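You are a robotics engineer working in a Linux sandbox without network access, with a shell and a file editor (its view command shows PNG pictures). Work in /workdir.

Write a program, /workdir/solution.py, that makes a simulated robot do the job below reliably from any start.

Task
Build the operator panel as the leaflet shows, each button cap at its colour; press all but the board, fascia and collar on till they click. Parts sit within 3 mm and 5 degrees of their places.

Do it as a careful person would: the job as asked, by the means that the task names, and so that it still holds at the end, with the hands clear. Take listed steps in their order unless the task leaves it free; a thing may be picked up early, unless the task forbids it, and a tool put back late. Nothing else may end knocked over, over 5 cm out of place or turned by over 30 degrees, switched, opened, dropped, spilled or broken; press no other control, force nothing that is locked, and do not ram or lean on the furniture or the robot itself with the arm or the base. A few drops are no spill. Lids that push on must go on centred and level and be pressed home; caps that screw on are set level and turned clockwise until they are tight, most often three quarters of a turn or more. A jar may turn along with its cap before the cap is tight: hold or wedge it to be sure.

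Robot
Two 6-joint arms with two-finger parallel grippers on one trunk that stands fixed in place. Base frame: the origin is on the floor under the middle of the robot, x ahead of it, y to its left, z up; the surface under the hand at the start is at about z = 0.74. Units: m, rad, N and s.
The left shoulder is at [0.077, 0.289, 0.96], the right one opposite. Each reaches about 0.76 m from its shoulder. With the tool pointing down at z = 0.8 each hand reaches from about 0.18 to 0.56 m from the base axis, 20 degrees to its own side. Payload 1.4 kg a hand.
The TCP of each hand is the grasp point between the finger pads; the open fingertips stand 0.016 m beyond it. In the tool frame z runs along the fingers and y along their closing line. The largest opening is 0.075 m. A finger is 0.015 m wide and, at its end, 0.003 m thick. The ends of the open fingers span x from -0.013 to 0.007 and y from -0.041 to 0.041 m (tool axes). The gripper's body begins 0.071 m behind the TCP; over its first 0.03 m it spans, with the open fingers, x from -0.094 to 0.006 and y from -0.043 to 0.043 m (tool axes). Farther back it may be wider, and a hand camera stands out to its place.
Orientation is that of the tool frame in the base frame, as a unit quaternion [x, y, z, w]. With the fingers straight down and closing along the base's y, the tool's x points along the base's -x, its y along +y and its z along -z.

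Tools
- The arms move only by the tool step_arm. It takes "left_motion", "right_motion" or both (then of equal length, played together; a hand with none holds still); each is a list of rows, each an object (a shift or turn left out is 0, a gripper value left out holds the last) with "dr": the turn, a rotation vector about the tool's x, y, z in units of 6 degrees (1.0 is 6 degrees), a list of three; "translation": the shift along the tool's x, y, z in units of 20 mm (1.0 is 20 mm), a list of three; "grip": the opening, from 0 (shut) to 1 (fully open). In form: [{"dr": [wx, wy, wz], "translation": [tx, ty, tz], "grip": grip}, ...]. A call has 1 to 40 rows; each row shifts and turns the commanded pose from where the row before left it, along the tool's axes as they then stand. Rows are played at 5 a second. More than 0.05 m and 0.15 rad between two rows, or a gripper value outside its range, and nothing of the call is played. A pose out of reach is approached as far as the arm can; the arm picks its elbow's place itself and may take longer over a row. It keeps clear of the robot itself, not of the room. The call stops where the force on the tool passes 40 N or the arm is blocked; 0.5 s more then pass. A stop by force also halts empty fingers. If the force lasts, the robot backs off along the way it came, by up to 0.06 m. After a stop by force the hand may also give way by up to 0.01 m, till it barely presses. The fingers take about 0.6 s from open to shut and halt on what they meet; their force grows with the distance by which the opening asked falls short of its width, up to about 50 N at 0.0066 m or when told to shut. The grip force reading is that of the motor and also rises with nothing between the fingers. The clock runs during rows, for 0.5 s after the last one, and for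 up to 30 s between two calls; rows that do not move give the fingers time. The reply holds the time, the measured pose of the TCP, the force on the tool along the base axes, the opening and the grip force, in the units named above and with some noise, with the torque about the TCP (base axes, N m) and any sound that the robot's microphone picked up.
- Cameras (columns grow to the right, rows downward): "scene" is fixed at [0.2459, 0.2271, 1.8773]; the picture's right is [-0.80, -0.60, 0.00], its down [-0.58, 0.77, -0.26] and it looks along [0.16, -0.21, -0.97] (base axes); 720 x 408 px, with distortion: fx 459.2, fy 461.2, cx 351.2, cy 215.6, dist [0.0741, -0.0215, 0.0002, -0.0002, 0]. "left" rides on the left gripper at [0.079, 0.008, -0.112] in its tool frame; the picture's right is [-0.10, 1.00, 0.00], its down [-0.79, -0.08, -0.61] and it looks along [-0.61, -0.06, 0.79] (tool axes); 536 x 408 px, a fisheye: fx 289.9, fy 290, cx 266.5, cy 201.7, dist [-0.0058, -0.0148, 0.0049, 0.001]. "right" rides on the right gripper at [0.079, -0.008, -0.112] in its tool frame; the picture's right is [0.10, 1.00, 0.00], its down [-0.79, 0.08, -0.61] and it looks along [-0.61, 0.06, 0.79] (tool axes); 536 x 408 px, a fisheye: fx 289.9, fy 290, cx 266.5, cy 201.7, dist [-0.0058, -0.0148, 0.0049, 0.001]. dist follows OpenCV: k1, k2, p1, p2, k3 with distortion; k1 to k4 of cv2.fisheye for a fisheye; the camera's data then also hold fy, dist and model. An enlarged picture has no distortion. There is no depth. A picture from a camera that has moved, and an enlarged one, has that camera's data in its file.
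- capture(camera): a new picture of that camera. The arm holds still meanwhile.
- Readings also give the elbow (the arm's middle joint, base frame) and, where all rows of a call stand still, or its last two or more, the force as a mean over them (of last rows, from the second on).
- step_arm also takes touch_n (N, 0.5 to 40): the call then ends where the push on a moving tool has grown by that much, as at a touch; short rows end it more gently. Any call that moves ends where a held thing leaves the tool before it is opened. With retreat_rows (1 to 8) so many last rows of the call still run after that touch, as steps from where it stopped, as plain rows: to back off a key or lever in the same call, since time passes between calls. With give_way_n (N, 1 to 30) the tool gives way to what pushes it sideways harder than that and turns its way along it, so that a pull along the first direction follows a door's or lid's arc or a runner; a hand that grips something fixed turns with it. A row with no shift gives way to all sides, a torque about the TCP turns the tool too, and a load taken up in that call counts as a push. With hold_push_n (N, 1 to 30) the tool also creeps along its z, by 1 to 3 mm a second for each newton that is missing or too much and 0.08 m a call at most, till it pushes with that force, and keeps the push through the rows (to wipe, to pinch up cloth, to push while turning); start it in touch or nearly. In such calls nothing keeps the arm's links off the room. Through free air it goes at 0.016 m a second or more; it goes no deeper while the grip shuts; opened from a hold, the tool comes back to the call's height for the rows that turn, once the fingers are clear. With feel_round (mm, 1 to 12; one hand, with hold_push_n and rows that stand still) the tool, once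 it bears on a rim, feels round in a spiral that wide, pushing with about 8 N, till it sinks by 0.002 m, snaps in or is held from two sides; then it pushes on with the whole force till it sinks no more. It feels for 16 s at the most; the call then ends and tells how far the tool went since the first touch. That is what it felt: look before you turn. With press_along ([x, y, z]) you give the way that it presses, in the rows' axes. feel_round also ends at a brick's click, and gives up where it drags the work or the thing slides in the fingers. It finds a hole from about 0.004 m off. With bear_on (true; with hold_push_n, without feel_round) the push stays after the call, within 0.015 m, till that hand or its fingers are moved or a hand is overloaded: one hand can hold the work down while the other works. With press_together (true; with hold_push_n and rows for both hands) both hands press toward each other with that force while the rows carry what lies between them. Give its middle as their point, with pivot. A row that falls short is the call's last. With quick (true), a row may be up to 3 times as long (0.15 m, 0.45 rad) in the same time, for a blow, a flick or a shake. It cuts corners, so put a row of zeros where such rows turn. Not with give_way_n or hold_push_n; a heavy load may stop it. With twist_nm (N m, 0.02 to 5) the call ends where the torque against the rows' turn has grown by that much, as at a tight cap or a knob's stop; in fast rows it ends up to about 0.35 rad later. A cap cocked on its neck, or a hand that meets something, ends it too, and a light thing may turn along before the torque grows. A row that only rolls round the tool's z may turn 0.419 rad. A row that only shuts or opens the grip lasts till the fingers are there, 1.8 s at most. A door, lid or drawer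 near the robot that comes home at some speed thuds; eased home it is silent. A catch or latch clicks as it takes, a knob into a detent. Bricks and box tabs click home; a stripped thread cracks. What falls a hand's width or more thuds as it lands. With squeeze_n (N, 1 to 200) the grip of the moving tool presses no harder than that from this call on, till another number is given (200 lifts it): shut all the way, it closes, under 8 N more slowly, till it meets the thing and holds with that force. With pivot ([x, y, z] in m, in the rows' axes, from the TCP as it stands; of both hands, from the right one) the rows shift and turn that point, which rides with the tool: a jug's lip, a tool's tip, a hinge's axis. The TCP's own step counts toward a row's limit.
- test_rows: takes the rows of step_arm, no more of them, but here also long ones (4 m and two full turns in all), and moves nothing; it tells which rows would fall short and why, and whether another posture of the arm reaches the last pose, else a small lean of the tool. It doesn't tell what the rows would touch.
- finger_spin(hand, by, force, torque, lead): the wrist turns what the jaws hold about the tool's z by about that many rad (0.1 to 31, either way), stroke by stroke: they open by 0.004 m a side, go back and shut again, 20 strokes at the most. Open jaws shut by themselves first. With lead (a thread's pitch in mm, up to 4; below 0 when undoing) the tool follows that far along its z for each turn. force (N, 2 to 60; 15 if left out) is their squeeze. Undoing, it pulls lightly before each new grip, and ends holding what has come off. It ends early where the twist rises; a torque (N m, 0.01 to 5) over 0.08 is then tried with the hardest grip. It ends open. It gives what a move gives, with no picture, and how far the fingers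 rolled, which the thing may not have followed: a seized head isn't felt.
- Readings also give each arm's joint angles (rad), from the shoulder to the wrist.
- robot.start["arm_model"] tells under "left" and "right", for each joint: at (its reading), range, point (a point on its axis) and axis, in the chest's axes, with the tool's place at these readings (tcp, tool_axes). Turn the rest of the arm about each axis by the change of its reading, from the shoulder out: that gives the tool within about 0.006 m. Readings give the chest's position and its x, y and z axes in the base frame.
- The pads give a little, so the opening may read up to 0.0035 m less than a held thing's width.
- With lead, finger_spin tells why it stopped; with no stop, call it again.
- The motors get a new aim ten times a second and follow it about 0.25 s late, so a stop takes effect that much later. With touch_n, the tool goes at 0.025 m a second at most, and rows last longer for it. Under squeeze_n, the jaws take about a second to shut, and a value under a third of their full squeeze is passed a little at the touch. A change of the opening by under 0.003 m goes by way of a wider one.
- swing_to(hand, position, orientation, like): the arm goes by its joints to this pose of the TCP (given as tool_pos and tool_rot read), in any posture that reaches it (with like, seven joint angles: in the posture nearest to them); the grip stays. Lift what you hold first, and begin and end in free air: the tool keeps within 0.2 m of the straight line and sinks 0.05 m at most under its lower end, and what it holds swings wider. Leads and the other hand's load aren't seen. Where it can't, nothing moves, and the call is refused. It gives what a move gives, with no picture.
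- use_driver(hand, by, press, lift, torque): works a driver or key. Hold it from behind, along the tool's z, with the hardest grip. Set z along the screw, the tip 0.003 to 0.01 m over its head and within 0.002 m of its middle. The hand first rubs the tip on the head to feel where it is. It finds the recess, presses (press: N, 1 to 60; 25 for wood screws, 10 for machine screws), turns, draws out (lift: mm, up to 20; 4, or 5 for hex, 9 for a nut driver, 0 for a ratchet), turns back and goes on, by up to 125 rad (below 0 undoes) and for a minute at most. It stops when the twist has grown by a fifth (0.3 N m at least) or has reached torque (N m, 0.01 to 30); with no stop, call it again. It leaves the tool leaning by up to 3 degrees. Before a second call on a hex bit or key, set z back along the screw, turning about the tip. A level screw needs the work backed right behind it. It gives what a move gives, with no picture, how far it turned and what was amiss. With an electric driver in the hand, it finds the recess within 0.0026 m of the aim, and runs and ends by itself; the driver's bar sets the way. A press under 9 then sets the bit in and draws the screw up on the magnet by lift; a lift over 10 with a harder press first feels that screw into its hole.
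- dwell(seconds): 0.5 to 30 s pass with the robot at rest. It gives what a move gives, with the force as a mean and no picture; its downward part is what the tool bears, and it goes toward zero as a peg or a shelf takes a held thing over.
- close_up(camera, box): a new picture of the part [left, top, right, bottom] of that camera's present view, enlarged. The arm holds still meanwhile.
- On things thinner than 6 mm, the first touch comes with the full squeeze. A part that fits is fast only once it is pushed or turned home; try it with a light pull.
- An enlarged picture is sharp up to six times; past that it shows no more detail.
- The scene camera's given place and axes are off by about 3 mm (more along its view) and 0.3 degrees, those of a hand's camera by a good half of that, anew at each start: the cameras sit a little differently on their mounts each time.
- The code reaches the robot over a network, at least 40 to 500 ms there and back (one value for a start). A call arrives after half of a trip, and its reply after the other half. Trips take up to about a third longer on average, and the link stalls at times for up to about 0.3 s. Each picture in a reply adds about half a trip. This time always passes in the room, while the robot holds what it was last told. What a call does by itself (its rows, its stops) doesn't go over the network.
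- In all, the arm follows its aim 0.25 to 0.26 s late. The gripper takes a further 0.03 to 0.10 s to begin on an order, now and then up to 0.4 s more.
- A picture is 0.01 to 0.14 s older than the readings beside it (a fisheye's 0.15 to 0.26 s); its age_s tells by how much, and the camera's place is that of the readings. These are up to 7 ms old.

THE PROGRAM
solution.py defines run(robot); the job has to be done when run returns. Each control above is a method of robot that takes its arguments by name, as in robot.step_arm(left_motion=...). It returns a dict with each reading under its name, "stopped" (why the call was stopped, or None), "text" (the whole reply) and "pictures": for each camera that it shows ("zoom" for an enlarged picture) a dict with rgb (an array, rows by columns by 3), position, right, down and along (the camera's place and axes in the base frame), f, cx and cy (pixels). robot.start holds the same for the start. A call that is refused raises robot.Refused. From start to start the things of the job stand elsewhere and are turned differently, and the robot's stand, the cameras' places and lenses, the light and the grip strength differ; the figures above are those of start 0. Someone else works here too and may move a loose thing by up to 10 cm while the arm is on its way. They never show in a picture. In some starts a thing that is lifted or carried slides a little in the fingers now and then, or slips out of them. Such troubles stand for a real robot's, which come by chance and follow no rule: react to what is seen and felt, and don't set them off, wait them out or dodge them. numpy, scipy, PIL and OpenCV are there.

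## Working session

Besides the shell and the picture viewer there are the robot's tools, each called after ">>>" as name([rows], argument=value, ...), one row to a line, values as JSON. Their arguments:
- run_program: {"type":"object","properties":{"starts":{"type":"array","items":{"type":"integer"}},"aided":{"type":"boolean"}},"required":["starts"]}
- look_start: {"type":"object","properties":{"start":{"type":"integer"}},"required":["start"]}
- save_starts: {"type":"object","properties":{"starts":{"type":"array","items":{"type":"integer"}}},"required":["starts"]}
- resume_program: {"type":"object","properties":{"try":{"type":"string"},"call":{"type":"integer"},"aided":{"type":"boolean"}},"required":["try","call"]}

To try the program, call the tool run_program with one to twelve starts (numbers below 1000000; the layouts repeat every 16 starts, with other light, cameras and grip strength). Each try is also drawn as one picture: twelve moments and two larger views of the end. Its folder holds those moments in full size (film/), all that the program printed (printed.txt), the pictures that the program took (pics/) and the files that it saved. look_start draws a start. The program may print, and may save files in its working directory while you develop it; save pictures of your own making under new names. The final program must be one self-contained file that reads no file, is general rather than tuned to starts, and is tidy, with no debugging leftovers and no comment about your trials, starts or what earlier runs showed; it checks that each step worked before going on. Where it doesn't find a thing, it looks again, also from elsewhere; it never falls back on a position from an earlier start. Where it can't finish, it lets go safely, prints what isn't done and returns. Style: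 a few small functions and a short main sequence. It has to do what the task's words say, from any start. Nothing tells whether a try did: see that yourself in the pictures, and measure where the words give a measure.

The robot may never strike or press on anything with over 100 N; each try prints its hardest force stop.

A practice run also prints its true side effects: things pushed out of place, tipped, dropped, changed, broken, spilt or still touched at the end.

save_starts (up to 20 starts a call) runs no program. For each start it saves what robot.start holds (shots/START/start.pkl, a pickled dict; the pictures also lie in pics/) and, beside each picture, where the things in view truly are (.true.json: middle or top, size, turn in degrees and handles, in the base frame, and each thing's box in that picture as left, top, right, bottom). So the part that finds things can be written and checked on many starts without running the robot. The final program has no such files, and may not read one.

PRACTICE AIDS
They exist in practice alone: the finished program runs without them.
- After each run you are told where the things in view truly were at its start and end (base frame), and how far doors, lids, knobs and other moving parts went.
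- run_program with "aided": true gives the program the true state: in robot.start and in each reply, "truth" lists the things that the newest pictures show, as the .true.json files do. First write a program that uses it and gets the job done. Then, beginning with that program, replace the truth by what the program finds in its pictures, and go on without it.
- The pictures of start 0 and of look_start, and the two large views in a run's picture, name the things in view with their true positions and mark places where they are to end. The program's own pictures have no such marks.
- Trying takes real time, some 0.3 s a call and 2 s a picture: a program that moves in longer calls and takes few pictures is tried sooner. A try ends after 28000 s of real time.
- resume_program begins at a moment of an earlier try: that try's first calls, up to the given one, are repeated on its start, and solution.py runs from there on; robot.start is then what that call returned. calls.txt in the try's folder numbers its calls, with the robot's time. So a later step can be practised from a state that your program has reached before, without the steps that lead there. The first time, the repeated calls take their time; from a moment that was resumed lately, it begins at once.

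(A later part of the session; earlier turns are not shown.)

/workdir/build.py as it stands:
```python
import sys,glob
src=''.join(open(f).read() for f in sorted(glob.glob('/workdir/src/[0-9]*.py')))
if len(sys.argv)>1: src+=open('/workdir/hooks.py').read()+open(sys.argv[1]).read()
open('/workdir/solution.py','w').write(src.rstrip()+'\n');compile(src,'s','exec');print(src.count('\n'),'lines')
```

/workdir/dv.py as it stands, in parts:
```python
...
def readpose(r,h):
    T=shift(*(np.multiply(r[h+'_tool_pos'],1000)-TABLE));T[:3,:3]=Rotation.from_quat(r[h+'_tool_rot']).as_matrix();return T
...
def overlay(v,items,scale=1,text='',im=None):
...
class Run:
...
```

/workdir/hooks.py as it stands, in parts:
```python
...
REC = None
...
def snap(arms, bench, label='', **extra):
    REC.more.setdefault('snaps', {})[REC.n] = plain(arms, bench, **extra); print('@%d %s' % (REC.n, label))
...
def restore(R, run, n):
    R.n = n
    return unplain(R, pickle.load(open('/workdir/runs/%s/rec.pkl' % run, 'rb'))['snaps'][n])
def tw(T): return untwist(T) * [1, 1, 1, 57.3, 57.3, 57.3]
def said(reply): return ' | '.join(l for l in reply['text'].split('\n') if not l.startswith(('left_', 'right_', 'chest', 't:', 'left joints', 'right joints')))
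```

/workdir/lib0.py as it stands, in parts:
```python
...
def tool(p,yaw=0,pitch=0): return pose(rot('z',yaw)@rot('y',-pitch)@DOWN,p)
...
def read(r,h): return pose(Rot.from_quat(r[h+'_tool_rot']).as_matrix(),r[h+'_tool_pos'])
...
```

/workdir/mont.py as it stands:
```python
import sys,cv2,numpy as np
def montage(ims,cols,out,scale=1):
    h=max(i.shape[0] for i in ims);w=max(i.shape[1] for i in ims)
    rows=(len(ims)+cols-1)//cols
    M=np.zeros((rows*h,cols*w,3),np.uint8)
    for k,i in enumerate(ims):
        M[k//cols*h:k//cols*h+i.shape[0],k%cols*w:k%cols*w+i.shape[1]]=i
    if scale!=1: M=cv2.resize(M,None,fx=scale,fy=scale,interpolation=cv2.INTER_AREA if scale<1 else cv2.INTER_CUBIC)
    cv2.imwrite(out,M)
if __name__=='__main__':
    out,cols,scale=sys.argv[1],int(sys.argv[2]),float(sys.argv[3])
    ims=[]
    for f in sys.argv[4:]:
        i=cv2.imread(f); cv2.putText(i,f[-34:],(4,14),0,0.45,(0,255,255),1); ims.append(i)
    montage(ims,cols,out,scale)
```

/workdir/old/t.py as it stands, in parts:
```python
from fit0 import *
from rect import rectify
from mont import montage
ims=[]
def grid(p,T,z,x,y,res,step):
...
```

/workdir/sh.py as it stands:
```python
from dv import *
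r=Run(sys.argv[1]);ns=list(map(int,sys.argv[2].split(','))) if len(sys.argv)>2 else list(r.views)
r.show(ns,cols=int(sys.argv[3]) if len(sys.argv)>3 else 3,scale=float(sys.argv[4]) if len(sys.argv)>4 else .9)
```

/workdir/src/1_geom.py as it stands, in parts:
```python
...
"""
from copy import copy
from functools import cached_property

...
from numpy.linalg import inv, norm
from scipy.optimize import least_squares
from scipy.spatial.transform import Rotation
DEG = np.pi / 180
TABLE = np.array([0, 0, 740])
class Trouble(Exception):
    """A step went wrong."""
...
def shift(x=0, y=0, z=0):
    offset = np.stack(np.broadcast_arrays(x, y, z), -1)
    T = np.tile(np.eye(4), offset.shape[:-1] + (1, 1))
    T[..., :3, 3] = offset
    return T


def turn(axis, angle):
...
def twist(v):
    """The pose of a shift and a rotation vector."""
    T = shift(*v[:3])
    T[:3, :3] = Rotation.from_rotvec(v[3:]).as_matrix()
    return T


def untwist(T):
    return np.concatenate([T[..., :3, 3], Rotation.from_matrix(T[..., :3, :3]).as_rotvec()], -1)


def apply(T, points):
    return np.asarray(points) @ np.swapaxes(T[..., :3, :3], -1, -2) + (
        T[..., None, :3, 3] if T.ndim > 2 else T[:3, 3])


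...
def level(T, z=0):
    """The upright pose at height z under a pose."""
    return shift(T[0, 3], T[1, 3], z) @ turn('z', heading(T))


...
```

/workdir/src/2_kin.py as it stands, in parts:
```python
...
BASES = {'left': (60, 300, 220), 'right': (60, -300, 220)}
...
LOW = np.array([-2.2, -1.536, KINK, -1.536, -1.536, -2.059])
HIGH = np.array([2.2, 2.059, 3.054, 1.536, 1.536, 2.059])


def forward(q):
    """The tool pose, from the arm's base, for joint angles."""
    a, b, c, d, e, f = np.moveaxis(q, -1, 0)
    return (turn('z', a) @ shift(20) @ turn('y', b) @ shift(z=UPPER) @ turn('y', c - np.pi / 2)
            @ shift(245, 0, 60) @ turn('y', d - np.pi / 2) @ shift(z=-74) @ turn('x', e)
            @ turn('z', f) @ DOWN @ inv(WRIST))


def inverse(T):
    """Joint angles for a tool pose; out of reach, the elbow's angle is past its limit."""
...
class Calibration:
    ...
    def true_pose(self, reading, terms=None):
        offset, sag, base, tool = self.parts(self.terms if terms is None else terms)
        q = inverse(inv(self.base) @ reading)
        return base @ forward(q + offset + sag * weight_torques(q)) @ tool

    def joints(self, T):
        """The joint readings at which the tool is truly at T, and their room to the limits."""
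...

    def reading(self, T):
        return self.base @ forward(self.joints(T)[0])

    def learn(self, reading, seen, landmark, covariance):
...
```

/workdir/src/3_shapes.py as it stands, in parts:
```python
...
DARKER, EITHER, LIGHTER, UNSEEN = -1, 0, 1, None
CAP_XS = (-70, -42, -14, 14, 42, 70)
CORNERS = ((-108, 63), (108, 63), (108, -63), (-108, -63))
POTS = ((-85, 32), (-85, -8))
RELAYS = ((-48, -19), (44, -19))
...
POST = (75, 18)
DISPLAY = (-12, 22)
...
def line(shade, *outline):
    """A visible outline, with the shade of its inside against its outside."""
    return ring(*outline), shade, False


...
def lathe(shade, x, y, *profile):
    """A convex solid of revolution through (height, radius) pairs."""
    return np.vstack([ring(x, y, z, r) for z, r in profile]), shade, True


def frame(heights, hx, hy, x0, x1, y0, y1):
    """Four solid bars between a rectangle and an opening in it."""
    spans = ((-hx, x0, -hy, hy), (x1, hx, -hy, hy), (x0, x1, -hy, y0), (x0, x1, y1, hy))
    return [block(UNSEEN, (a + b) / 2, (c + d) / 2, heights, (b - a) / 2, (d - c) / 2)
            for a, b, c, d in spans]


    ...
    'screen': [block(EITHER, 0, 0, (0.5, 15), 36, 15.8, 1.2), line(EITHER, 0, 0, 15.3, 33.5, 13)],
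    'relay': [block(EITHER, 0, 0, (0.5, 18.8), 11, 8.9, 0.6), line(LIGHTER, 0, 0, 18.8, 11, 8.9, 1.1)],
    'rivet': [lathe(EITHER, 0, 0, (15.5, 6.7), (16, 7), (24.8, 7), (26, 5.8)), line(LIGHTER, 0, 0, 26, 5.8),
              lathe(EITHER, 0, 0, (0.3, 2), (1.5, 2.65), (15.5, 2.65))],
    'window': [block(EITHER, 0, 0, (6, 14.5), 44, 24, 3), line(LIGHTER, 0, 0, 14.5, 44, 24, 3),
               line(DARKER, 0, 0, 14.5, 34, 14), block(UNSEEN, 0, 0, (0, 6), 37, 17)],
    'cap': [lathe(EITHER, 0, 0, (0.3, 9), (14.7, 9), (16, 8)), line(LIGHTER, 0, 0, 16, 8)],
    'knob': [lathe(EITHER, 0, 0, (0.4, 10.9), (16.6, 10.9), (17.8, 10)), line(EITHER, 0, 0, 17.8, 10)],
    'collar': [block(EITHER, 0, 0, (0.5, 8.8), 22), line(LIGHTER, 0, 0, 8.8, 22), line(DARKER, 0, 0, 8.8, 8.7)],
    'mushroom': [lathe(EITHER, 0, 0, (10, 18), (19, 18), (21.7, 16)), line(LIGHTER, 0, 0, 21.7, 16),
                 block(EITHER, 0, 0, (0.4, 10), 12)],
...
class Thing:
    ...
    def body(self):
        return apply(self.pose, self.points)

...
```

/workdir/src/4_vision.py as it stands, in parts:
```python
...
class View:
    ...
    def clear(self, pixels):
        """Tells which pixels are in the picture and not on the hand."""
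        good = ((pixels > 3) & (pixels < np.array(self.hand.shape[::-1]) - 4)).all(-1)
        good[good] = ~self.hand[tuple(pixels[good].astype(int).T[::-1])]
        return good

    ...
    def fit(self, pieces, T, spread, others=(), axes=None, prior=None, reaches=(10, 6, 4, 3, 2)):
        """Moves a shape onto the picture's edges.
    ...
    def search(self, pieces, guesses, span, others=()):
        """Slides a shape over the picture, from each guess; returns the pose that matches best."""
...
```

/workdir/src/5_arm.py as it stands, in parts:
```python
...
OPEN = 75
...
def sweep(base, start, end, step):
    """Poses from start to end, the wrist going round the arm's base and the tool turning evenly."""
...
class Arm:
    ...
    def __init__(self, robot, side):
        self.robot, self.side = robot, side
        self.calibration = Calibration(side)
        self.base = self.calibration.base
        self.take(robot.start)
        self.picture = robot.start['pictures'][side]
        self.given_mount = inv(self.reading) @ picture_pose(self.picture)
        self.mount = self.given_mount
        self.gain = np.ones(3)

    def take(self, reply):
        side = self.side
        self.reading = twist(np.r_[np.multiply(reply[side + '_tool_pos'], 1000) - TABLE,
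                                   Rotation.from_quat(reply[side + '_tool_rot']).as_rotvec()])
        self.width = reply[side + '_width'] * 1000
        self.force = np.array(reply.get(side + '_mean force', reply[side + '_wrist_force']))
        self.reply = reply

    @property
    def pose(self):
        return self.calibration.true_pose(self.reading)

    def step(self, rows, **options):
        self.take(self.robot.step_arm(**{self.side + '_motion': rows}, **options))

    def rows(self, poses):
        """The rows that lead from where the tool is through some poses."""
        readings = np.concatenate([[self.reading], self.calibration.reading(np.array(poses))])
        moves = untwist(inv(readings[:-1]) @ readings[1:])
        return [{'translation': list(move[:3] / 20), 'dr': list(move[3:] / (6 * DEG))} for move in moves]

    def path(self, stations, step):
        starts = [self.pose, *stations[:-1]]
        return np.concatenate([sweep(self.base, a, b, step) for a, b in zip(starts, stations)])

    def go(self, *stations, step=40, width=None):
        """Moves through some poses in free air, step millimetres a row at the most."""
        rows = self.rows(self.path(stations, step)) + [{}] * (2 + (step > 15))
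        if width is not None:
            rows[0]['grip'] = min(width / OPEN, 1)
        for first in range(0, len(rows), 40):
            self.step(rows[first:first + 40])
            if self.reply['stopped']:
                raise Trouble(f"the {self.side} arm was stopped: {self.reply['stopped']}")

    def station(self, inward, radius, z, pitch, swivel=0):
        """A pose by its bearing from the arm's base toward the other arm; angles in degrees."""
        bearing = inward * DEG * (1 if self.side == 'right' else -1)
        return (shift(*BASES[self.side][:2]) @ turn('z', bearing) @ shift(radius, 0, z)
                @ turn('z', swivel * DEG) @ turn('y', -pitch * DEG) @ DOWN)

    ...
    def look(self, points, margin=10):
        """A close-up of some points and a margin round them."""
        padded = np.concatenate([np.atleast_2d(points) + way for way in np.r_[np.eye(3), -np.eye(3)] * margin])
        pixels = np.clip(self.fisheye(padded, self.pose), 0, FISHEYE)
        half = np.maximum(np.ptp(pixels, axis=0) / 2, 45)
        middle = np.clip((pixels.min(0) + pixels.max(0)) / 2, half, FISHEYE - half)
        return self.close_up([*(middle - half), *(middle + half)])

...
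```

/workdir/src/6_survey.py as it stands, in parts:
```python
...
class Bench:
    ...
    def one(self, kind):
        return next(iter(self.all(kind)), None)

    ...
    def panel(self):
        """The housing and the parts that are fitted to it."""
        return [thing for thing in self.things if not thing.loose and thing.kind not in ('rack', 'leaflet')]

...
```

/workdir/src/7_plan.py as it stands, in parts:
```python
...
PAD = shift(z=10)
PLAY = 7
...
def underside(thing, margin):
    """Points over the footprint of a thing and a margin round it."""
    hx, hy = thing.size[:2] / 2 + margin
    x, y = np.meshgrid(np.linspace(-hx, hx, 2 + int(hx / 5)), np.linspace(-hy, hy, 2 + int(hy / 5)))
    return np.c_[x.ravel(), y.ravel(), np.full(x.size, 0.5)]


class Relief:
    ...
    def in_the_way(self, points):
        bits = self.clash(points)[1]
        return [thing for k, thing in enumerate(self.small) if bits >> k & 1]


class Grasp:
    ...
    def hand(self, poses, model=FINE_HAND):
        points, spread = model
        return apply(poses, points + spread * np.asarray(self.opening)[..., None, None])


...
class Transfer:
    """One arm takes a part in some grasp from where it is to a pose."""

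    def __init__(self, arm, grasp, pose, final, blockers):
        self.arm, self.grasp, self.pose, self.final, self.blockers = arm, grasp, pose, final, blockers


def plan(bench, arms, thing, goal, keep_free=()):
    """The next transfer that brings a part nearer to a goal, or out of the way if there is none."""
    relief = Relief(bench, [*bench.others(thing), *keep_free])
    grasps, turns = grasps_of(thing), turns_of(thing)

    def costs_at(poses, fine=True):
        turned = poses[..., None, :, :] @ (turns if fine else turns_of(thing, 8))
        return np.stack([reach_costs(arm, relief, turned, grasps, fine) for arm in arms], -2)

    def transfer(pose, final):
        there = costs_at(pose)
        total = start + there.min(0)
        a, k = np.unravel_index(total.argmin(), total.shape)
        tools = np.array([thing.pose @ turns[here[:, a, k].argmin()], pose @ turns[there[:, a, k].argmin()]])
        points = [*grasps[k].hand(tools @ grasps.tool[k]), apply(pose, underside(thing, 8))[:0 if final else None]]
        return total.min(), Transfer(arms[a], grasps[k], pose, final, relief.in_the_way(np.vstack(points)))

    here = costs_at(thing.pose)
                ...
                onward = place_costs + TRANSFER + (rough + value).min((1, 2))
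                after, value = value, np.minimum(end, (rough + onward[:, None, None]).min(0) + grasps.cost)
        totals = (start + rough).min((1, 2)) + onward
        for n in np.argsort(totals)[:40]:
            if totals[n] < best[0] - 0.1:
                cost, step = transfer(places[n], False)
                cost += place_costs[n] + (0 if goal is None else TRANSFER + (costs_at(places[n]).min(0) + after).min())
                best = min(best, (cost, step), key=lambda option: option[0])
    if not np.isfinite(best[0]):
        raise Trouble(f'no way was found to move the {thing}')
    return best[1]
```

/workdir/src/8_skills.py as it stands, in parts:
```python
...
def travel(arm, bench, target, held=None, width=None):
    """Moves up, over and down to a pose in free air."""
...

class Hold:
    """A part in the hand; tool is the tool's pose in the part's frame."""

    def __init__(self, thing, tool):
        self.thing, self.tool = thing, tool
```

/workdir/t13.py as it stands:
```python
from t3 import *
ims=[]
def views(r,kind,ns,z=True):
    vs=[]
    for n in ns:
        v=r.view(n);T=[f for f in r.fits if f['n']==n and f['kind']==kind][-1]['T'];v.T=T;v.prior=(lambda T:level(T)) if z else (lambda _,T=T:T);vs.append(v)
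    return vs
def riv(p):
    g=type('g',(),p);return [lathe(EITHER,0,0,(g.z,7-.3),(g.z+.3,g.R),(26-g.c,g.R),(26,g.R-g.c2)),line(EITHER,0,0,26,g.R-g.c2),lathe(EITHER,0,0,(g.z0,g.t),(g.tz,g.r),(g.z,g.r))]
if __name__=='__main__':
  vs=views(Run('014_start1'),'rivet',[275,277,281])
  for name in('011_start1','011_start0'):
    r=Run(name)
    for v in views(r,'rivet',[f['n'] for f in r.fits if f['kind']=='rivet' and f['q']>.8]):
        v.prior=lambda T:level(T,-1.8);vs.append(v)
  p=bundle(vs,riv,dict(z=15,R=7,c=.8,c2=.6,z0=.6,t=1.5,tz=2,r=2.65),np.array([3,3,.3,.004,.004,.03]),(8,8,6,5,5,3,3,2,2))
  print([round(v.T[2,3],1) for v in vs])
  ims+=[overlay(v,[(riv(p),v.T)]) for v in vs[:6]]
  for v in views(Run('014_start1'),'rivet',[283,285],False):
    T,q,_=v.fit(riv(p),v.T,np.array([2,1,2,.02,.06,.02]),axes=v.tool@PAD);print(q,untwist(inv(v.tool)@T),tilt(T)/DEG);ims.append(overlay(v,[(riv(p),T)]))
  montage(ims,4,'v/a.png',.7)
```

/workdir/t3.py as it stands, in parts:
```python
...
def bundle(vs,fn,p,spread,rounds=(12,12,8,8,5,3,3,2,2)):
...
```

>>> resume_program(try="014_start1", call=293)

```text
start 1: the program ran to its end; ended at 476 s after 30 calls; force stops 0; side effects: none; picture: runs/015_start1/film.png
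truly, at the start (base frame, m): green circuit board middle [0.522, 0.46, 0.767], turned -92.0 degrees; black fascia middle [0.473, -0.214, 0.747], turned -89.0 degrees; yellow collar middle [0.246, -0.122, 0.744], turned 31.0 degrees; orange relay middle [0.422, 0.5, 0.749], turned -80.0 degrees; orange relay middle [0.558, 0.231, 0.749], turned -174.0 degrees; blue screen middle [0.363, 0.333, 0.747], turned -137.0 degrees; grey push rivet middle [0.209, 0.51, 0.753], turned 63.0 degrees; grey push rivet middle [0.305, 0.05, 0.753], turned -36.0 degrees; grey push rivet middle [0.295, 0.28, 0.753], turned 141.0 degrees; grey push rivet middle [0.22, -0.046, 0.753], turned 40.0 degrees; white glass window middle [0.234, 0.363, 0.747], turned 23.0 degrees; green button cap middle [0.345, -0.123, 0.748], turned -157.0 degrees; blue button cap middle [0.268, -0.301, 0.748], turned 11.0 degrees; white button cap middle [0.224, 0.011, 0.748], turned 4.0 degrees; orange button cap middle [0.304, -0.106, 0.748], turned 117.0 degrees; yellow button cap middle [0.347, -0.307, 0.748], turned 36.0 degrees
truly, at the end (base frame, m): green circuit board middle [0.415, 0.151, 0.779], turned -91.0 degrees; black fascia middle [0.415, 0.152, 0.781], turned -91.0 degrees; yellow collar middle [0.246, -0.122, 0.744], turned 31.0 degrees; orange relay middle [0.395, 0.107, 0.767], turned -91.0 degrees; orange relay middle [0.396, 0.199, 0.767], turned -91.0 degrees; blue screen middle [0.437, 0.162, 0.77], turned 89.0 degrees; grey push rivet middle [0.209, 0.51, 0.753], turned 63.0 degrees; grey push rivet middle [0.305, 0.05, 0.753], turned -36.0 degrees; grey push rivet middle [0.295, 0.28, 0.753], turned 141.0 degrees; grey push rivet middle [0.35, 0.044, 0.786], turned 62.0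 degrees; white glass window middle [0.234, 0.363, 0.747], turned 23.0 degrees; green button cap middle [0.345, -0.123, 0.748], turned -157.0 degrees; blue button cap middle [0.268, -0.301, 0.748], turned 11.0 degrees; white button cap middle [0.224, 0.011, 0.748], turned 4.0 degrees; orange button cap middle [0.304, -0.106, 0.748], turned 117.0 degrees; yellow button cap middle [0.347, -0.307, 0.748], turned 36.0 degrees
   go 0 [-0.03  0.28  0.49  0.09 -0.28 -0.08] [0.16 0.   0.29]
  press 3 [-0.73 -0.26  0.52 -0.   -0.24  0.07] [0.  0.3 0.3] heard: snap | stopped in row 4 (left han
  press 8 [-1.85  1.07  1.04  0.07  0.22  0.03] [-0.5 -0.3  0.5] stopped in row 6 (left hand): the force 
  press 15 [-3.46  1.98  1.05  0.1   0.57  0.04] [ 1.  -0.5  1.2] stopped in row 11 (left hand): the force

   go 2 [ 1.35 -0.7   6.54 -0.01 -0.24 -0.08] [-1.24  0.74  8.23]
shut 12.200000000000001 
  pull [ 1.64 -0.5   6.98 -0.37 -0.21 -0.06] [ 0.15 -0.09  6.48] 
  pull [ 2.38  0.33  7.59 -0.37 -0.21 -0.17] [ 0.33 -0.05  4.  ] 
  pull [ 1.35 -0.81  7.58 -0.37 -0.22 -0.06] [0.28 0.45 3.  ] 
  pull [ 1.34 -0.81  7.78 -0.37 -0.21 -0.06] [ 0.63 -0.01  1.48] 
  pull [ 1.53 -0.51  7.87 -0.33 -0.11 -0.06] [0.1  0.21 0.81] 
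  pull [ 1.53 -0.31  7.86 -0.18 -0.05 -0.07] [ 0.06  0.4  -0.33] 
  pull [ 1.52 -0.21  7.96 -0.17 -0.05 -0.07] [ 0.19 -0.08 -1.94] 
  pull [ 1.    0.46  8.26 -0.08  0.16 -0.07] [-0.22 -0.1  -5.21] 
  pull [-0.11  1.41  8.26  0.01  0.37 -0.07] [-0.39  0.27 -5.2 ] 
  pull [-0.08  1.4  14.94 -0.01  0.63 -0.07] [ 0.14 -0.28 -0.45] heard: pop
  press [-0.39  1.29  8.06  0.1   0.58 -0.07] [-0.1 -0.3 -4.3] heard: snap | stopped in row 10 (left ha
[-0.39  1.29  7.86  0.05  0.47 -0.07] [-0.04 -0.25 -0.88] 
  open [ 0.08  1.52  7.87  0.01  0.37 -0.07] [ 0.38 -0.28  0.  ] 

  panel 319 0.71 [-0.6  -0.51  0.2 ] [ 0.05 -0.09 -0.42]
  shove [-1.08  1.13  9.06  6.67  6.96 -0.2 ] [-0.3  0.2  0.7] stopped in row 15 (left hand): the force
  panel 323 0.75 [0.15 0.24 0.21] [ 0.07 -0.04 -0.54]
calls 323 real 161 wait 160
```

```bash
cd /workdir
cat > t14.py <<'E'
from dv import *
def jac(q):
    T=forward(q);D=forward(q+np.eye(6)*1e-5)
    return np.c_[(D-T)[:,:3,3]/1e-5/1000,Rotation.from_matrix(D[:,:3,:3]@T[:3,:3].T).as_rotvec()/1e-5].T
X=[];Y=[];base=shift(*BASES['left'])
for name in('013_start1','015_start1'):
    r=Run(name);cmd=None
    for n,nm,k,rep in r.calls:
        if nm!='step_arm':continue
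        R=readpose(rep,'left');rows=k['left_motion']
        if 'touch_n' in k or len(rows)!=4 or 'translation' not in rows[0] or 'dr' in rows[0]: cmd=R;first=None;continue
        for row in rows: cmd=cmd@twist(np.r_[np.multiply(row.get('translation',[0,0,0]),20),0,0,0])
        q=inverse(inv(base)@R);tau=jac(q).T@np.r_[rep['left_mean force'],rep['left_wrist_torque']];d=inverse(inv(base)@cmd)-q
        if first is None: first=(tau,d)
        else: X.append(tau-first[0]);Y.append(d-first[1])
X=np.array(X);Y=np.array(Y);print(len(X))
for j in range(6): print(j,'K %.1f'%(-(X[:,j]@Y[:,j])/(Y[:,j]@Y[:,j])),'corr %.2f'%np.corrcoef(X[:,j],Y[:,j])[0,1],'range',abs(X[:,j]).max().round(2))
E
python t14.py
```

```text
51
0 K -41.8 corr 0.37 range 0.28
1 K 80.6 corr -0.98 range 4.28
2 K 77.1 corr -0.96 range 2.44
3 K 8.0 corr -0.86 range 0.7
4 K -6.9 corr 0.03 range 0.17
5 K 13.5 corr -0.17 range 0.1
```

View /workdir/v/a.png

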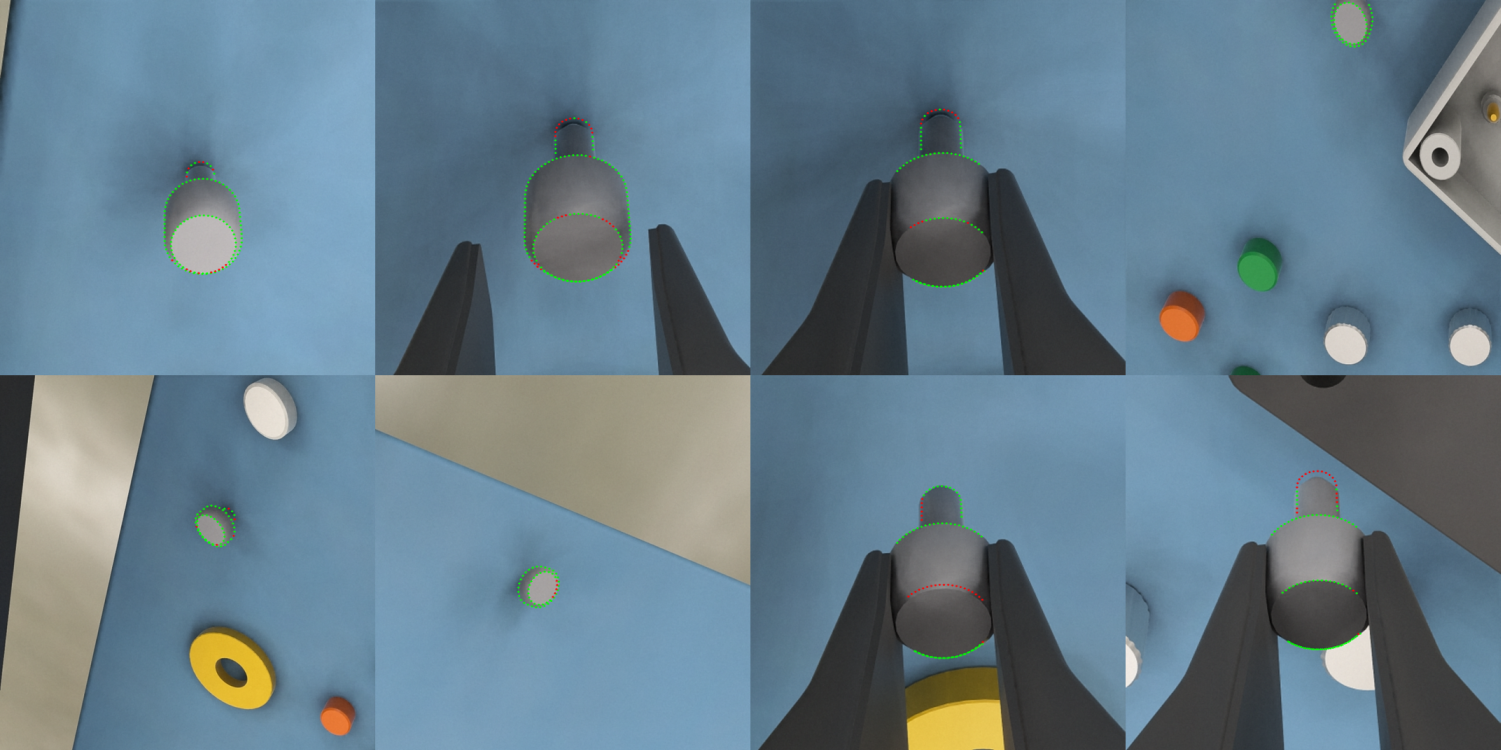

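```bash
cd /workdir && cat > t15.py <<'E'
from t13 import *
r=Run('014_start1');v0,v1,v2,v3,v4=views(r,'rivet',[275,277,281,283,285]);ims=[]
def riv(p):
    g=type('g',(),p);return [lathe(EITHER,0,0,(g.z,7),(26-g.c,7),(26,7-g.c2)),line(EITHER,0,0,g.h,g.r2),lathe(EITHER,0,0,(0,g.t),(g.tz,g.r),(g.z,g.r))]
p=dict(z=15,c=1,c2=1,h=26,r2=6.1,t=1.3,tz=2,r=2.65)
for v in (v3,v4): v.prior=lambda T,v=v:v.tool@inv(v2.tool)@v2.T
v2.T=v2.fit(riv(p),level(v2.T),np.array([3,3,.1,.004,.004,.03]))[0]
for v in (v3,v4): v.T=v.prior(0)
for k in range(2):
    for v in (v1,v2,v3,v4): ims.append(overlay(v,[(riv(p),v.T)],2)[100:900,300:800])
    p=bundle([v0,v1,v2,v3,v4],riv,p,np.array([.4,.4,.15,.003,.003,.03]),(5,5,4,3,3,2,2))
montage(ims[:8],4,'v/a.png',.7)
E
python t15.py
```

```text
{'z': 15.19, 'c': 1.47, 'c2': 1.12, 'h': 26.0, 'r2': 5.88, 't': 1.35, 'tz': 2.3, 'r': 2.79} q [0.98 0.95 0.96 0.99 0.99]
{'z': 15.21, 'c': 1.46, 'c2': 1.11, 'h': 26.02, 'r2': 5.88, 't': 1.33, 'tz': 2.37, 'r': 2.81} q [0.98 0.95 0.95 1.   0.99]
```

```bash
cd /workdir && python - <<'E'
p='/workdir/src/3_shapes.py';s=open(p).read()
a=s.index("    'rivet': [");b=s.index("    'window': [")
s=s[:a]+"""    'rivet': [lathe(EITHER, 0, 0, (15.2, 7), (24.5, 7), (26, 5.9)), line(EITHER, 0, 0, 26, 5.9),
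              lathe(EITHER, 0, 0, (0, 1.3), (2.35, 2.8), (15.2, 2.8))],
"""+s[b:]
s=s.replace("line(LIGHTER, 0, 0, 16, 8)","line(EITHER, 0, 0, 16, 8)").replace("line(LIGHTER, 0, 0, 18.8,","line(EITHER, 0, 0, 18.8,").replace("line(LIGHTER, 0, 0, 21.7, 16)","line(EITHER, 0, 0, 21.7, 16)")
open(p,'w').write(s)

p='/workdir/src/2_kin.py';s=open(p).read()
s=s.replace('''HIGH = np.array([2.2, 2.059, 3.054, 1.536, 1.536, 2.059])
''','''HIGH = np.array([2.2, 2.059, 3.054, 1.536, 1.536, 2.059])
STIFFNESS = np.array([80, 80, 80, 10, 10, 10]) * 1000
''')
s=s.replace('''    def reading(self, T):
        return self.base @ forward(self.joints(T)[0])
''','''    def command(self, T, force=0, point=(0, 0, 0)):
        """The command that holds the tool at T while a point of its frame presses down.

        The joints are springs, so each is led by the torque that the force needs of it.
        """
        q = self.joints(T)[0]
        ahead, behind = (apply(forward(q[..., None, :] + np.eye(6) * step), [point])[..., 0, 2]
                         for step in (1e-4, -1e-4))
        return self.base @ forward(q - np.asarray(force)[..., None] * (ahead - behind) / 2e-4 / STIFFNESS)
''')
open(p,'w').write(s)

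p='/workdir/src/5_arm.py';s=open(p).read()
a=s.index("    def take(self");b=s.index("    def station(")
s=s[:a]+'''    def take(self, reply):
        side = self.side
        self.reading = twist(np.r_[np.multiply(reply[side + '_tool_pos'], 1000) - TABLE,
                                   Rotation.from_quat(reply[side + '_tool_rot']).as_rotvec()])
        self.width = reply[side + '_width'] * 1000
        self.reply = reply
        self.sounds += re.findall(r'\\b(snap|click|pop)\\b', ' '.join(re.findall('heard:.*', reply.get('text', ''))))

    @property
    def pose(self):
        return self.calibration.true_pose(self.reading)

    def clicked(self):
        """Tells whether a part has clicked home, and not popped out again, since the last pick."""
        return bool(self.sounds) and self.sounds[-1] != 'pop'

    def step(self, rows, **options):
        self.take(self.robot.step_arm(**{self.side + '_motion': rows}, **options))

    def rows(self, commands):
        """The rows that lead from where the tool is through some commands."""
        commands = np.concatenate([[self.reading], commands])
        moves = untwist(inv(commands[:-1]) @ commands[1:])
        return [{'translation': list(move[:3] / 20), 'dr': list(move[3:] / (6 * DEG))} for move in moves]

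    def go(self, *stations, step=40, width=None):
        """Moves through some poses in free air, step millimetres a row at the most."""
        starts = [self.pose, *stations[:-1]]
        path = np.concatenate([sweep(self.base, a, b, step) for a, b in zip(starts, stations)])
        rows = self.rows(self.calibration.command(path)) + [{}] * (2 + (step > 15))
        if width is not None:
            rows[0]['grip'] = min(width / OPEN, 1)
        for first in range(0, len(rows), 40):
            self.step(rows[first:first + 40])
            if self.reply['stopped']:
                raise Trouble(f"the {self.side} arm was stopped: {self.reply['stopped']}")

    def settle(self, pose, tolerance):
        """Moves to a pose nearby and corrects what the joints' friction leaves over."""
        self.go(pose, step=8)
        for _ in range(4):
            miss = (self.pose - pose)[:3, 3]
            if norm(miss[:2]) < tolerance and abs(miss[2]) < 2:
                break
            self.go(shift(z=np.clip(miss[2], -1, 1)) @ pose, step=8)

    def touch(self, pose, force):
        """Moves slowly to a pose below, or until something is met."""
        self.step(self.rows(self.calibration.command(sweep(self.base, self.pose, pose, 3))) + [{}], touch_n=force)

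    def press(self, point, depth, force, stir=0):
        """Presses a point of the tool's frame down and eases off; it may stir meanwhile."""
        count = 24 if stir else 5
        forces = force * np.r_[np.linspace(0, 1, 8), np.ones(count), np.linspace(1, 0, 6)]
        angle = np.pad(np.linspace(0, 4 * np.pi, count), (8, 6))
        radius = stir * np.minimum(angle, 2 * np.pi) / (2 * np.pi)
        poses = shift(radius * np.cos(angle), radius * np.sin(angle),
                      -depth * np.minimum(np.arange(1, len(forces) + 1) / 6, 1)) @ self.pose
        self.step(self.rows(self.calibration.command(poses, forces, point)) + [{}])

    def grip(self, width):
        self.step([{'grip': min(width / OPEN, 1)}, {}, {}, {}])

'''+s[b:]
s=s.replace("""        self.base = self.calibration.base
        self.take(robot.start)""","""        self.base = self.calibration.base
        self.sounds = []
        self.take(robot.start)""")
open(p,'w').write(s)
p='/workdir/src/1_geom.py';s=open(p).read()
s=s.replace("from copy import copy\n","import re\nfrom copy import copy\n")
s=s.replace("from scipy.optimize import least_squares","from scipy.optimize import least_squares, linear_sum_assignment")
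open(p,'w').write(s)

p='/workdir/src/7_plan.py';s=open(p).read()
s=s.replace('''    def __init__(self, arm, grasp, pose, final, blockers):
        self.arm, self.grasp, self.pose, self.final, self.blockers = arm, grasp, pose, final, blockers
''','''    def __init__(self, arm, thing, grasp, start, end, final, blockers):
        self.arm, self.thing, self.grasp, self.start, self.end = arm, thing, grasp, start, end
        self.final, self.blockers = final, blockers
''')
s=s.replace('''        tools = np.array([thing.pose @ turns[here[:, a, k].argmin()], pose @ turns[there[:, a, k].argmin()]])
        points = [*grasps[k].hand(tools @ grasps.tool[k]), apply(pose, underside(thing, 8))[:0 if final else None]]
        return total.min(), Transfer(arms[a], grasps[k], pose, final, relief.in_the_way(np.vstack(points)))
''','''        ends = np.array([thing.pose @ turns[here[:, a, k].argmin()], pose @ turns[there[:, a, k].argmin()]])
        points = [*grasps[k].hand(ends @ grasps.tool[k]), apply(pose, underside(thing, 8))[:0 if final else None]]
        return total.min(), Transfer(arms[a], thing, grasps[k], *ends, final, relief.in_the_way(np.vstack(points)))
''')
s=s.replace('''    if not np.isfinite(best[0]):
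        raise Trouble(f'no way was found to move the {thing}')
    return best[1]
''','''    return best
''')
s=s.replace('''"""The next transfer that brings a part nearer to a goal, or out of the way if there is none."""''','''"""The cost of bringing a part to a goal, or out of the way if there is none, and the first transfer."""''')
open(p,'w').write(s)

p='/workdir/src/8_skills.py';s=open(p).read()
s=s[:s.index("class Hold:")]+'''# ---------------------------------------------------------------- picking and placing

STANDING = np.array([10, 10, 0.5, 0.003, 0.003, 0.1])
GRIPPED = np.array([0.7, 0.5, 0.5, 0.01, 0.02, 0.01])
SLID = np.array([6, 0.7, 6, 0.02, 0.25, 0.02])
SHIFTED = np.array([3, 3, 1, 0.003, 0.003, 0.01])


class Hold:
    """A part in the hand; tool is the tool's pose in the part's frame."""

    def __init__(self, thing, tool, width):
        self.thing, self.tool, self.width = thing, tool, width


def sight(arm, bench, thing):
    """Where a close look finds a loose part that has not been moved."""
    others = bench.others(thing)
    view = arm.look(thing.body(), 14)
    guess = view.search(thing.pieces, [thing.pose], 8, others)
    spread = STANDING * [1, 1, 1, 1, 1, 0.01 if thing.round else 1]
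    seen, quality, _ = view.fit(thing.pieces, guess, spread, others, prior=thing.pose)
    if quality < 0.6:
        raise Trouble(f'the {thing} is not where it was')
    return seen


def pick(bench, move):
    arm, thing, grasp = move.arm, move.thing, move.grasp
    thing.pose = move.start
    above = max(thing.body()[:, 2].max() + 4 - apply(thing.pose @ grasp.tool, [0, 0, 16])[2], 12)
    travel(arm, bench, shift(z=above + 20) @ thing.pose @ grasp.tool, width=grasp.opening)
    seen = sight(arm, bench, thing)
    arm.settle(shift(z=above) @ seen @ grasp.tool, 1)
    seen = sight(arm, bench, thing)
    arm.settle(seen @ grasp.tool, 1)
    arm.grip(0)
    if not -4.5 < arm.width - grasp.width < 1.5:
        raise Trouble(f'the {thing} was not gripped')
    arm.sounds.clear()
    miss = untwist(inv(seen @ grasp.tool @ PAD) @ arm.pose @ PAD) * [1, 0, 1, 0, 1, 0]
    hold = Hold(thing, grasp.tool @ PAD @ twist(miss) @ inv(PAD), arm.width)
    arm.go(shift(z=30) @ arm.pose, step=8)
    return hold


def check_hold(view, bench, hold):
    """Measures how the part sits in the fingers, which it may have slid in."""
    thing = hold.thing
    others, pad, expected = bench.others(thing), view.tool @ PAD, view.tool @ inv(hold.tool)
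    seen, quality, _ = view.fit(thing.pieces, expected, GRIPPED, others, axes=pad)
    if quality < 0.8:
        ways = np.mgrid[-1:2, -1:2].reshape(2, -1).T
        guesses = [pad @ shift(z=4 * way) @ turn('y', 0.15 * lean) @ inv(pad) @ expected for way, lean in ways]
        guess = view.search(thing.pieces, guesses, 8, others)
        slid, better, _ = view.fit(thing.pieces, guess, SLID, others, axes=pad, prior=expected)
        if better > quality + 0.1:
            seen, quality = slid, better
    if quality < 0.4:
        raise Trouble(f'the {thing} is not seen in the hand')
    thing.pose, hold.tool = seen, inv(seen) @ view.tool


def find_shift(view, landmarks, point, others):
    """How some things that belong together lie shifted from where they were, seen near a point."""
    home = landmarks[0].pose
    pieces = [(apply(inv(home) @ thing.pose, points), shade, solid)
              for thing in landmarks for points, shade, solid in thing.pieces]
    seen, quality, _ = view.fit(pieces, view.search(pieces, [home], 5, others), SHIFTED, others,
                                axes=shift(*point), prior=home)
    if quality < 0.5:
        raise Trouble(f'the {landmarks[0]} is not where it was')
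    return seen @ inv(home)


def line_up(arm, bench, hold, pose, landmarks, entry):
    """Brings a part just over a pose among some landmarks; returns that pose as it is seen."""
    thing = hold.thing
    high = max(entry + 20, 42 * (thing.kind == 'board'))
    travel(arm, bench, shift(z=high) @ pose @ hold.tool, hold)
    view = arm.look(np.r_[apply(pose, thing.points), apply(arm.pose @ inv(hold.tool), thing.points)], 35)
    check_hold(view, bench, hold)
    if landmarks:
        pose = find_shift(view, landmarks, pose[:3, 3], [thing]) @ pose
    arm.go(shift(z=entry + 10) @ pose @ hold.tool, step=8)
    arm.settle(shift(z=entry + 3) @ pose @ hold.tool, 0.6 if landmarks else 2)
    return pose


def push_home(arm, hold, pose, force):
    """Lowers a part into a pose and, given a force, presses till it clicks. Tells if it got there."""
    def height():
        return (inv(pose) @ arm.pose @ inv(hold.tool))[2, 3]

    arm.touch(shift(z=4 if force else -5) @ pose @ hold.tool, 3)
    middle = apply(inv(hold.tool), [0, 0, 0]) if force else apply(PAD, [0, 0, 0])
    for push, stir in ((force, 0), (4, 4), (force + 7, 0)) if force else ((1, 0), (2, 4), (3, 6)):
        if arm.clicked() if force else height() < 2.5:
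            break
        arm.press(middle, np.clip(height() + 1, 0, 8), push, stir)
        if not force:
            arm.touch(shift(z=-5 - height()) @ arm.pose, 3)
    return arm.clicked() if force else height() < 2.5


def let_go(arm, width):
    arm.grip(width + PLAY)
    arm.go(shift(z=40) @ arm.pose, step=8)


def place(arm, bench, hold, pose, landmarks=(), entry=0, force=0):
    for _ in range(3):
        seen = line_up(arm, bench, hold, pose, landmarks, entry)
        if push_home(arm, hold, seen, force):
            break
        arm.go(shift(z=entry + 10) @ seen @ hold.tool, step=8)
    else:
        raise Trouble(f'the {hold.thing} did not go into its place')
    hold.thing.pose = pose
    let_go(arm, hold.width)
'''
open(p,'w').write(s)
E
cat > src/9_main.py <<'E'


# ---------------------------------------------------------------- the job

class Seat:
    """A place on the panel: the part it takes, what carries it, and how it is entered.

    entry is the height at which the part first meets the panel; force is 0 if it doesn't click.
    """

    def __init__(self, kind, base, offset, entry, force):
        self.kind, self.base, self.offset, self.entry, self.force = kind, base, offset, entry, force
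        self.colour = None

    def pose(self, bench):
        return bench.one(self.base).pose @ shift(*self.offset)

    def takes(self, thing):
        return thing.loose and thing.kind == self.kind and self.colour in (None, thing.colour)


def steps_of_leaflet():
    return [
        [Seat('board', 'housing', (0, 0, 12), 10, 0)],
        [Seat('screen', 'board', (*DISPLAY, 10.3), 7, 8)],
        [Seat('relay', 'board', (x, y, 6), 8, 12) for x, y in RELAYS],
        [Seat('fascia', 'housing', (0, 0, 35), 27, 0)],
        [Seat('rivet', 'fascia', (x, y, -2), 15, 6) for x, y in CORNERS],
        [Seat('window', 'fascia', (*DISPLAY, 7), 7, 8)],
        [Seat('cap', 'board', (x, -47, 37.5), 9, 8) for x in CAP_XS],
        [Seat('knob', 'board', (x, y, 37.5), 9, 8) for x, y in POTS],
        [Seat('collar', 'fascia', (*POST, 13), 19, 0)],
        [Seat('mushroom', 'board', (*POST, 45), 10, 8)]]
E
cat > x/dbg.py <<'E'
def err(arm,T): return np.r_[(arm.pose-T)[:3,3],tw(inv(T)@arm.pose)[3:]]
def wrapf(name,after):
    f=globals()[name]
    def g(*a,**k):
        pre=[x.tool.copy() if isinstance(x,Hold) else None for x in a]
        r=f(*a,**k);after(r,pre,*a,**k);return r
    globals()[name]=g
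lastq=lambda:'%d q%.2f'%(REC.fits[-1]['n'],REC.fits[-1]['q'])
wrapf('sight',lambda r,p,arm,b,t:print('  sight',t,lastq(),tw(inv(t.pose)@r)[[0,1,2,5]]))
wrapf('pick',lambda r,p,b,m:print('  picked w%.1f'%r.width,tw(inv(m.grasp.tool@PAD)@r.tool@PAD)[[0,2,4]]))
wrapf('check_hold',lambda r,p,v,b,h:print('  hold',lastq(),tw(inv(PAD)@inv(h.tool)@p[2]@PAD)))
wrapf('find_shift',lambda r,p,v,l,pt,o:print('  shift',lastq(),apply(r,pt)-pt,tw(r)[3:]))
CUR={}
def _lu(r,p,arm,b,h,*a): CUR.update(h=h,pose=r);print('  lined',rel(arm))
wrapf('line_up',_lu)
def rel(arm): return tw(inv(shift(*CUR['pose'][:3,3]))@arm.pose@inv(CUR['h'].tool)@inv(CUR['pose'])@shift(*CUR['pose'][:3,3]))
def wrapm(name):
    f=getattr(Arm,name)
    def g(s,*a,**k):
        f(s,*a,**k)
        if CUR: print('   ',REC.n,name,[round(float(x),1) for x in a[1:]],rel(s),s.reply[s.side+'_wrist_force'],said(s.reply)[:30])
    setattr(Arm,name,g)
wrapm('touch');wrapm('press')
wrapf('let_go',lambda r,p,arm,w:print('  let go',arm.sounds))
def pitch_of(m): return np.arccos(-(m.end@m.grasp.tool)[2,2])/DEG
E
cat > x/e7.py <<'E'
exec(open('/workdir/x/dbg.py').read())
def do(arms,bench,seat,t=None):
    goal=seat.pose(bench);opts=[plan(bench,arms,t,goal) for t in bench.things if seat.takes(t)];c,m=min(opts,key=lambda o:o[0])
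    if m is None or not m.final or m.blockers: print('SKIP',seat.kind,c,m and (m.final,list(map(str,m.blockers))));return
    a,t=m.arm,m.thing;print('=====',t,a.side,'pitch %.0f cost %.2f'%(pitch_of(m),c))
    for o in arms:
        if o is not a and norm((o.pose-o.station(-45,250,260,0))[:3,3])>30: travel(o,bench,o.station(-45,250,260,0))
    h=pick(bench,m)
    try: place(a,bench,h,m.end,bench.panel(),seat.entry,seat.force)
    except Trouble as e: print(e);raise
    v=a.look(t.body(),30);D=find_shift(v,bench.panel(),t.pose[:3,3],[t]);T,q,_=v.fit(t.pieces,D@t.pose,np.array([.3,.3,5,.01,.01,.03]),bench.others(t));print('  seen',v.n,'%.2f'%q,tw(inv(D@t.pose)@T))
    t.loose=False;snap(arms,bench,'%s in'%t)
def experiment(R):
    arms,bench,_=restore(R,'014_start1',273)
    for a in arms: a.sounds=[]
    S=steps_of_leaflet()
    for s,c in zip(S[6],'green blue white orange yellow green'.split()): s.colour=c
    for s in S[4][2:]+S[5]+S[6][2:5]+S[7][:1]+S[8]+S[9]: do(arms,bench,s)
E
python build.py x/e7.py
```

```text
1371 lines
```

>>> resume_program(try="014_start1", call=273)

```text
start 1: the program ran to its end; ended at 493 s after 36 calls; force stops 0; side effects: op rivet is still touched; picture: runs/016_start1/film.png
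truly, at the start (base frame, m): green circuit board middle [0.522, 0.46, 0.767], turned -92.0 degrees; black fascia middle [0.473, -0.214, 0.747], turned -89.0 degrees; yellow collar middle [0.246, -0.122, 0.744], turned 31.0 degrees; orange relay middle [0.422, 0.5, 0.749], turned -80.0 degrees; orange relay middle [0.558, 0.231, 0.749], turned -174.0 degrees; blue screen middle [0.363, 0.333, 0.747], turned -137.0 degrees; grey push rivet middle [0.209, 0.51, 0.753], turned 63.0 degrees; grey push rivet middle [0.305, 0.05, 0.753], turned -36.0 degrees; grey push rivet middle [0.295, 0.28, 0.753], turned 141.0 degrees; grey push rivet middle [0.22, -0.046, 0.753], turned 40.0 degrees; white glass window middle [0.234, 0.363, 0.747], turned 23.0 degrees; green button cap middle [0.345, -0.123, 0.748], turned -157.0 degrees; blue button cap middle [0.268, -0.301, 0.748], turned 11.0 degrees; white button cap middle [0.224, 0.011, 0.748], turned 4.0 degrees; orange button cap middle [0.304, -0.106, 0.748], turned 117.0 degrees; yellow button cap middle [0.347, -0.307, 0.748], turned 36.0 degrees
truly, at the end (base frame, m): green circuit board middle [0.412, 0.152, 0.779], turned -92.0 degrees; black fascia middle [0.412, 0.153, 0.781], turned -92.0 degrees; yellow collar middle [0.246, -0.122, 0.744], turned 31.0 degrees; orange relay middle [0.391, 0.109, 0.767], turned -92.0 degrees; orange relay middle [0.394, 0.201, 0.767], turned -92.0 degrees; blue screen middle [0.434, 0.163, 0.77], turned 88.0 degrees; grey push rivet middle [0.209, 0.51, 0.753], turned 63.0 degrees; grey push rivet middle [0.305, 0.05, 0.753], turned -36.0 degrees; grey push rivet middle [0.295, 0.28, 0.753], turned 141.0 degrees; grey push rivet middle [0.344, 0.048, 0.804], turned 61.0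 degrees; white glass window middle [0.234, 0.363, 0.747], turned 23.0 degrees; green button cap middle [0.345, -0.123, 0.748], turned -157.0 degrees; blue button cap middle [0.268, -0.301, 0.748], turned 11.0 degrees; white button cap middle [0.224, 0.011, 0.748], turned 4.0 degrees; orange button cap middle [0.304, -0.106, 0.748], turned 117.0 degrees; yellow button cap middle [0.347, -0.307, 0.748], turned 36.0 degrees
===== rivet left pitch 9 cost 0.00
  sight rivet 275 q0.98 [3.18 0.17 0.15 0.  ]
  sight rivet 277 q0.97 [ 4.08  0.68 -0.01  0.  ]
  picked w12.2 [1.08 0.97 0.3 ]
  hold 282 q1.00 [-0.18 -0.04 -0.22 -0.13  0.25  0.03]
  shift 282 q0.73 [ 1.92  0.08 -0.58] [-0.01 -0.03  0.16]
  lined [ 0.44  0.29 16.6   0.09  0.14 -0.01]
    287 touch [3.0] [ 1.89 -1.16  6.14 -0.29 -0.22  0.1 ] [-1.3, -0.9, 1.3] 
    288 press [7.2, 6.0, 0.0] [ 0.6  -1.29 -0.91 -0.21 -0.38  0.01] [0.5, 0.6, 1.5] 
    289 press [0.1, 4.0, 4.0] [ 0.67 -1.15 -0.82 -0.14 -0.17 -0.  ] [-1.0, -0.3, 2.6] 
    290 press [0.2, 13.0, 0.0] [ 1.08 -1.17 -0.51 -0.21 -0.38  0.01] [0.5, 0.0, 1.9] 
  hold 293 q1.00 [ 0.04 -0.04 -0.01 -0.11  0.05  0.03]
  shift 293 q0.74 [-1.06  0.75 -0.44] [ 0.01  0.02 -0.38]
  lined [-0.47 -0.06 17.83 -0.28 -0.05 -0.01]
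    296 touch [3.0] [ 0.46 -1.29  5.79 -0.18 -0.1   0.  ] [0.1, -0.1, 0.0] 
    297 press [6.8, 6.0, 0.0] [ 0.6  -0.92 -1.07 -0.03 -0.03  0.04] [-0.8, 0.2, 1.8] 
    298 press [0.0, 4.0, 4.0] [ 0.92 -0.59 -0.97  0.    0.08  0.04] [-0.3, -0.4, 3.1] 
    299 press [0.0, 13.0, 0.0] [ 0.92 -1.12 -0.74  0.15 -0.22 -0.08] [0.8, 0.3, 3.1] 
  hold 302 q1.00 [ 0.01  0.02 -0.01 -0.02 -0.03  0.01]
  shift 302 q0.75 [-3.64  2.64 -0.5 ] [ 0.02  0.03 -0.76]
  lined [ 0.09  0.18 18.14 -0.09  0.06 -0.01]
    305 touch [3.0] [ 0.47 -0.04  4.71 -0.1   0.05 -0.01] [0.1, -0.1, 0.6] 
    306 press [5.7, 6.0, 0.0] [ 0.74 -0.7  -0.75 -0.21 -0.28  0.01] [-1.0, 0.4, 0.3] 
    307 press [0.3, 4.0, 4.0] [ 0.48 -0.92 -0.83  0.14 -0.29  0.03] [0.4, -0.1, 1.7] 
    308 press [0.2, 13.0, 0.0] [ 0.74 -0.57 -0.93  0.05 -0.25 -0.09] [-0.4, 0.9, 1.4] 
the rivet did not go into its place
Traceback (most recent call last):
  File "solution.py", line 1331, in run
    try: experiment(REC)
         ~~~~~~~~~~^^^^^
  File "solution.py", line 1371, in experiment
    for s in S[4][2:]+S[5]+S[6][2:5]+S[7][:1]+S[8]+S[9]: do(arms,bench,s)
                                                         ~~^^^^^^^^^^^^^^
  File "solution.py", line 1362, in do
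    try: place(a,bench,h,m.end,bench.panel(),seat.entry,seat.force)
         ~~~~~^^^^^^^^^^^^^^^^^^^^^^^^^^^^^^^^^^^^^^^^^^^^^^^^^^^^^
  File "solution.py", line 1262, in place
    raise Trouble(f'the {hold.thing} did not go into its place')
<run_path>.Trouble: the rivet did not go into its place
calls 309 real 318 wait 317
```

```bash
cd /workdir && head -c -1500 runs/016_start1/printed.txt | cut -c1-140
```

```text
===== rivet left pitch 9 cost 0.00
  sight rivet 275 q0.98 [3.18 0.17 0.15 0.  ]
  sight rivet 277 q0.97 [ 4.08  0.68 -0.01  0.  ]
  picked w12.2 [1.08 0.97 0.3 ]
  hold 282 q1.00 [-0.18 -0.04 -0.22 -0.13  0.25  0.03]
  shift 282 q0.73 [ 1.92  0.08 -0.58] [-0.01 -0.03  0.16]
  lined [ 0.44  0.29 16.6   0.09  0.14 -0.01]
    287 touch [3.0] [ 1.89 -1.16  6.14 -0.29 -0.22  0.1 ] [-1.3, -0.9, 1.3] 
    288 press [7.2, 6.0, 0.0] [ 0.6  -1.29 -0.91 -0.21 -0.38  0.01] [0.5, 0.6, 1.5] 
    289 press [0.1, 4.0, 4.0] [ 0.67 -1.15 -0.82 -0.14 -0.17 -0.  ] [-1.0, -0.3, 2.6] 
    290 press [0.2, 13.0, 0.0] [ 1.08 -1.17 -0.51 -0.21 -0.38  0.01] [0.5, 0.0, 1.9] 
  hold 293 q1.00 [ 0.04 -0.04 -0.01 -0.11  0.05  0.03]
  shift 293 q0.74 [-1.06  0.75 -0.44] [ 0.01  0.02 -0.38]
  lined [-0.47 -0.06 17.83 -0.28 -0.05 -0.01]
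    296 touch [3.0] [ 0.46 -1.29  5.79 -0.18 -0.1  
```

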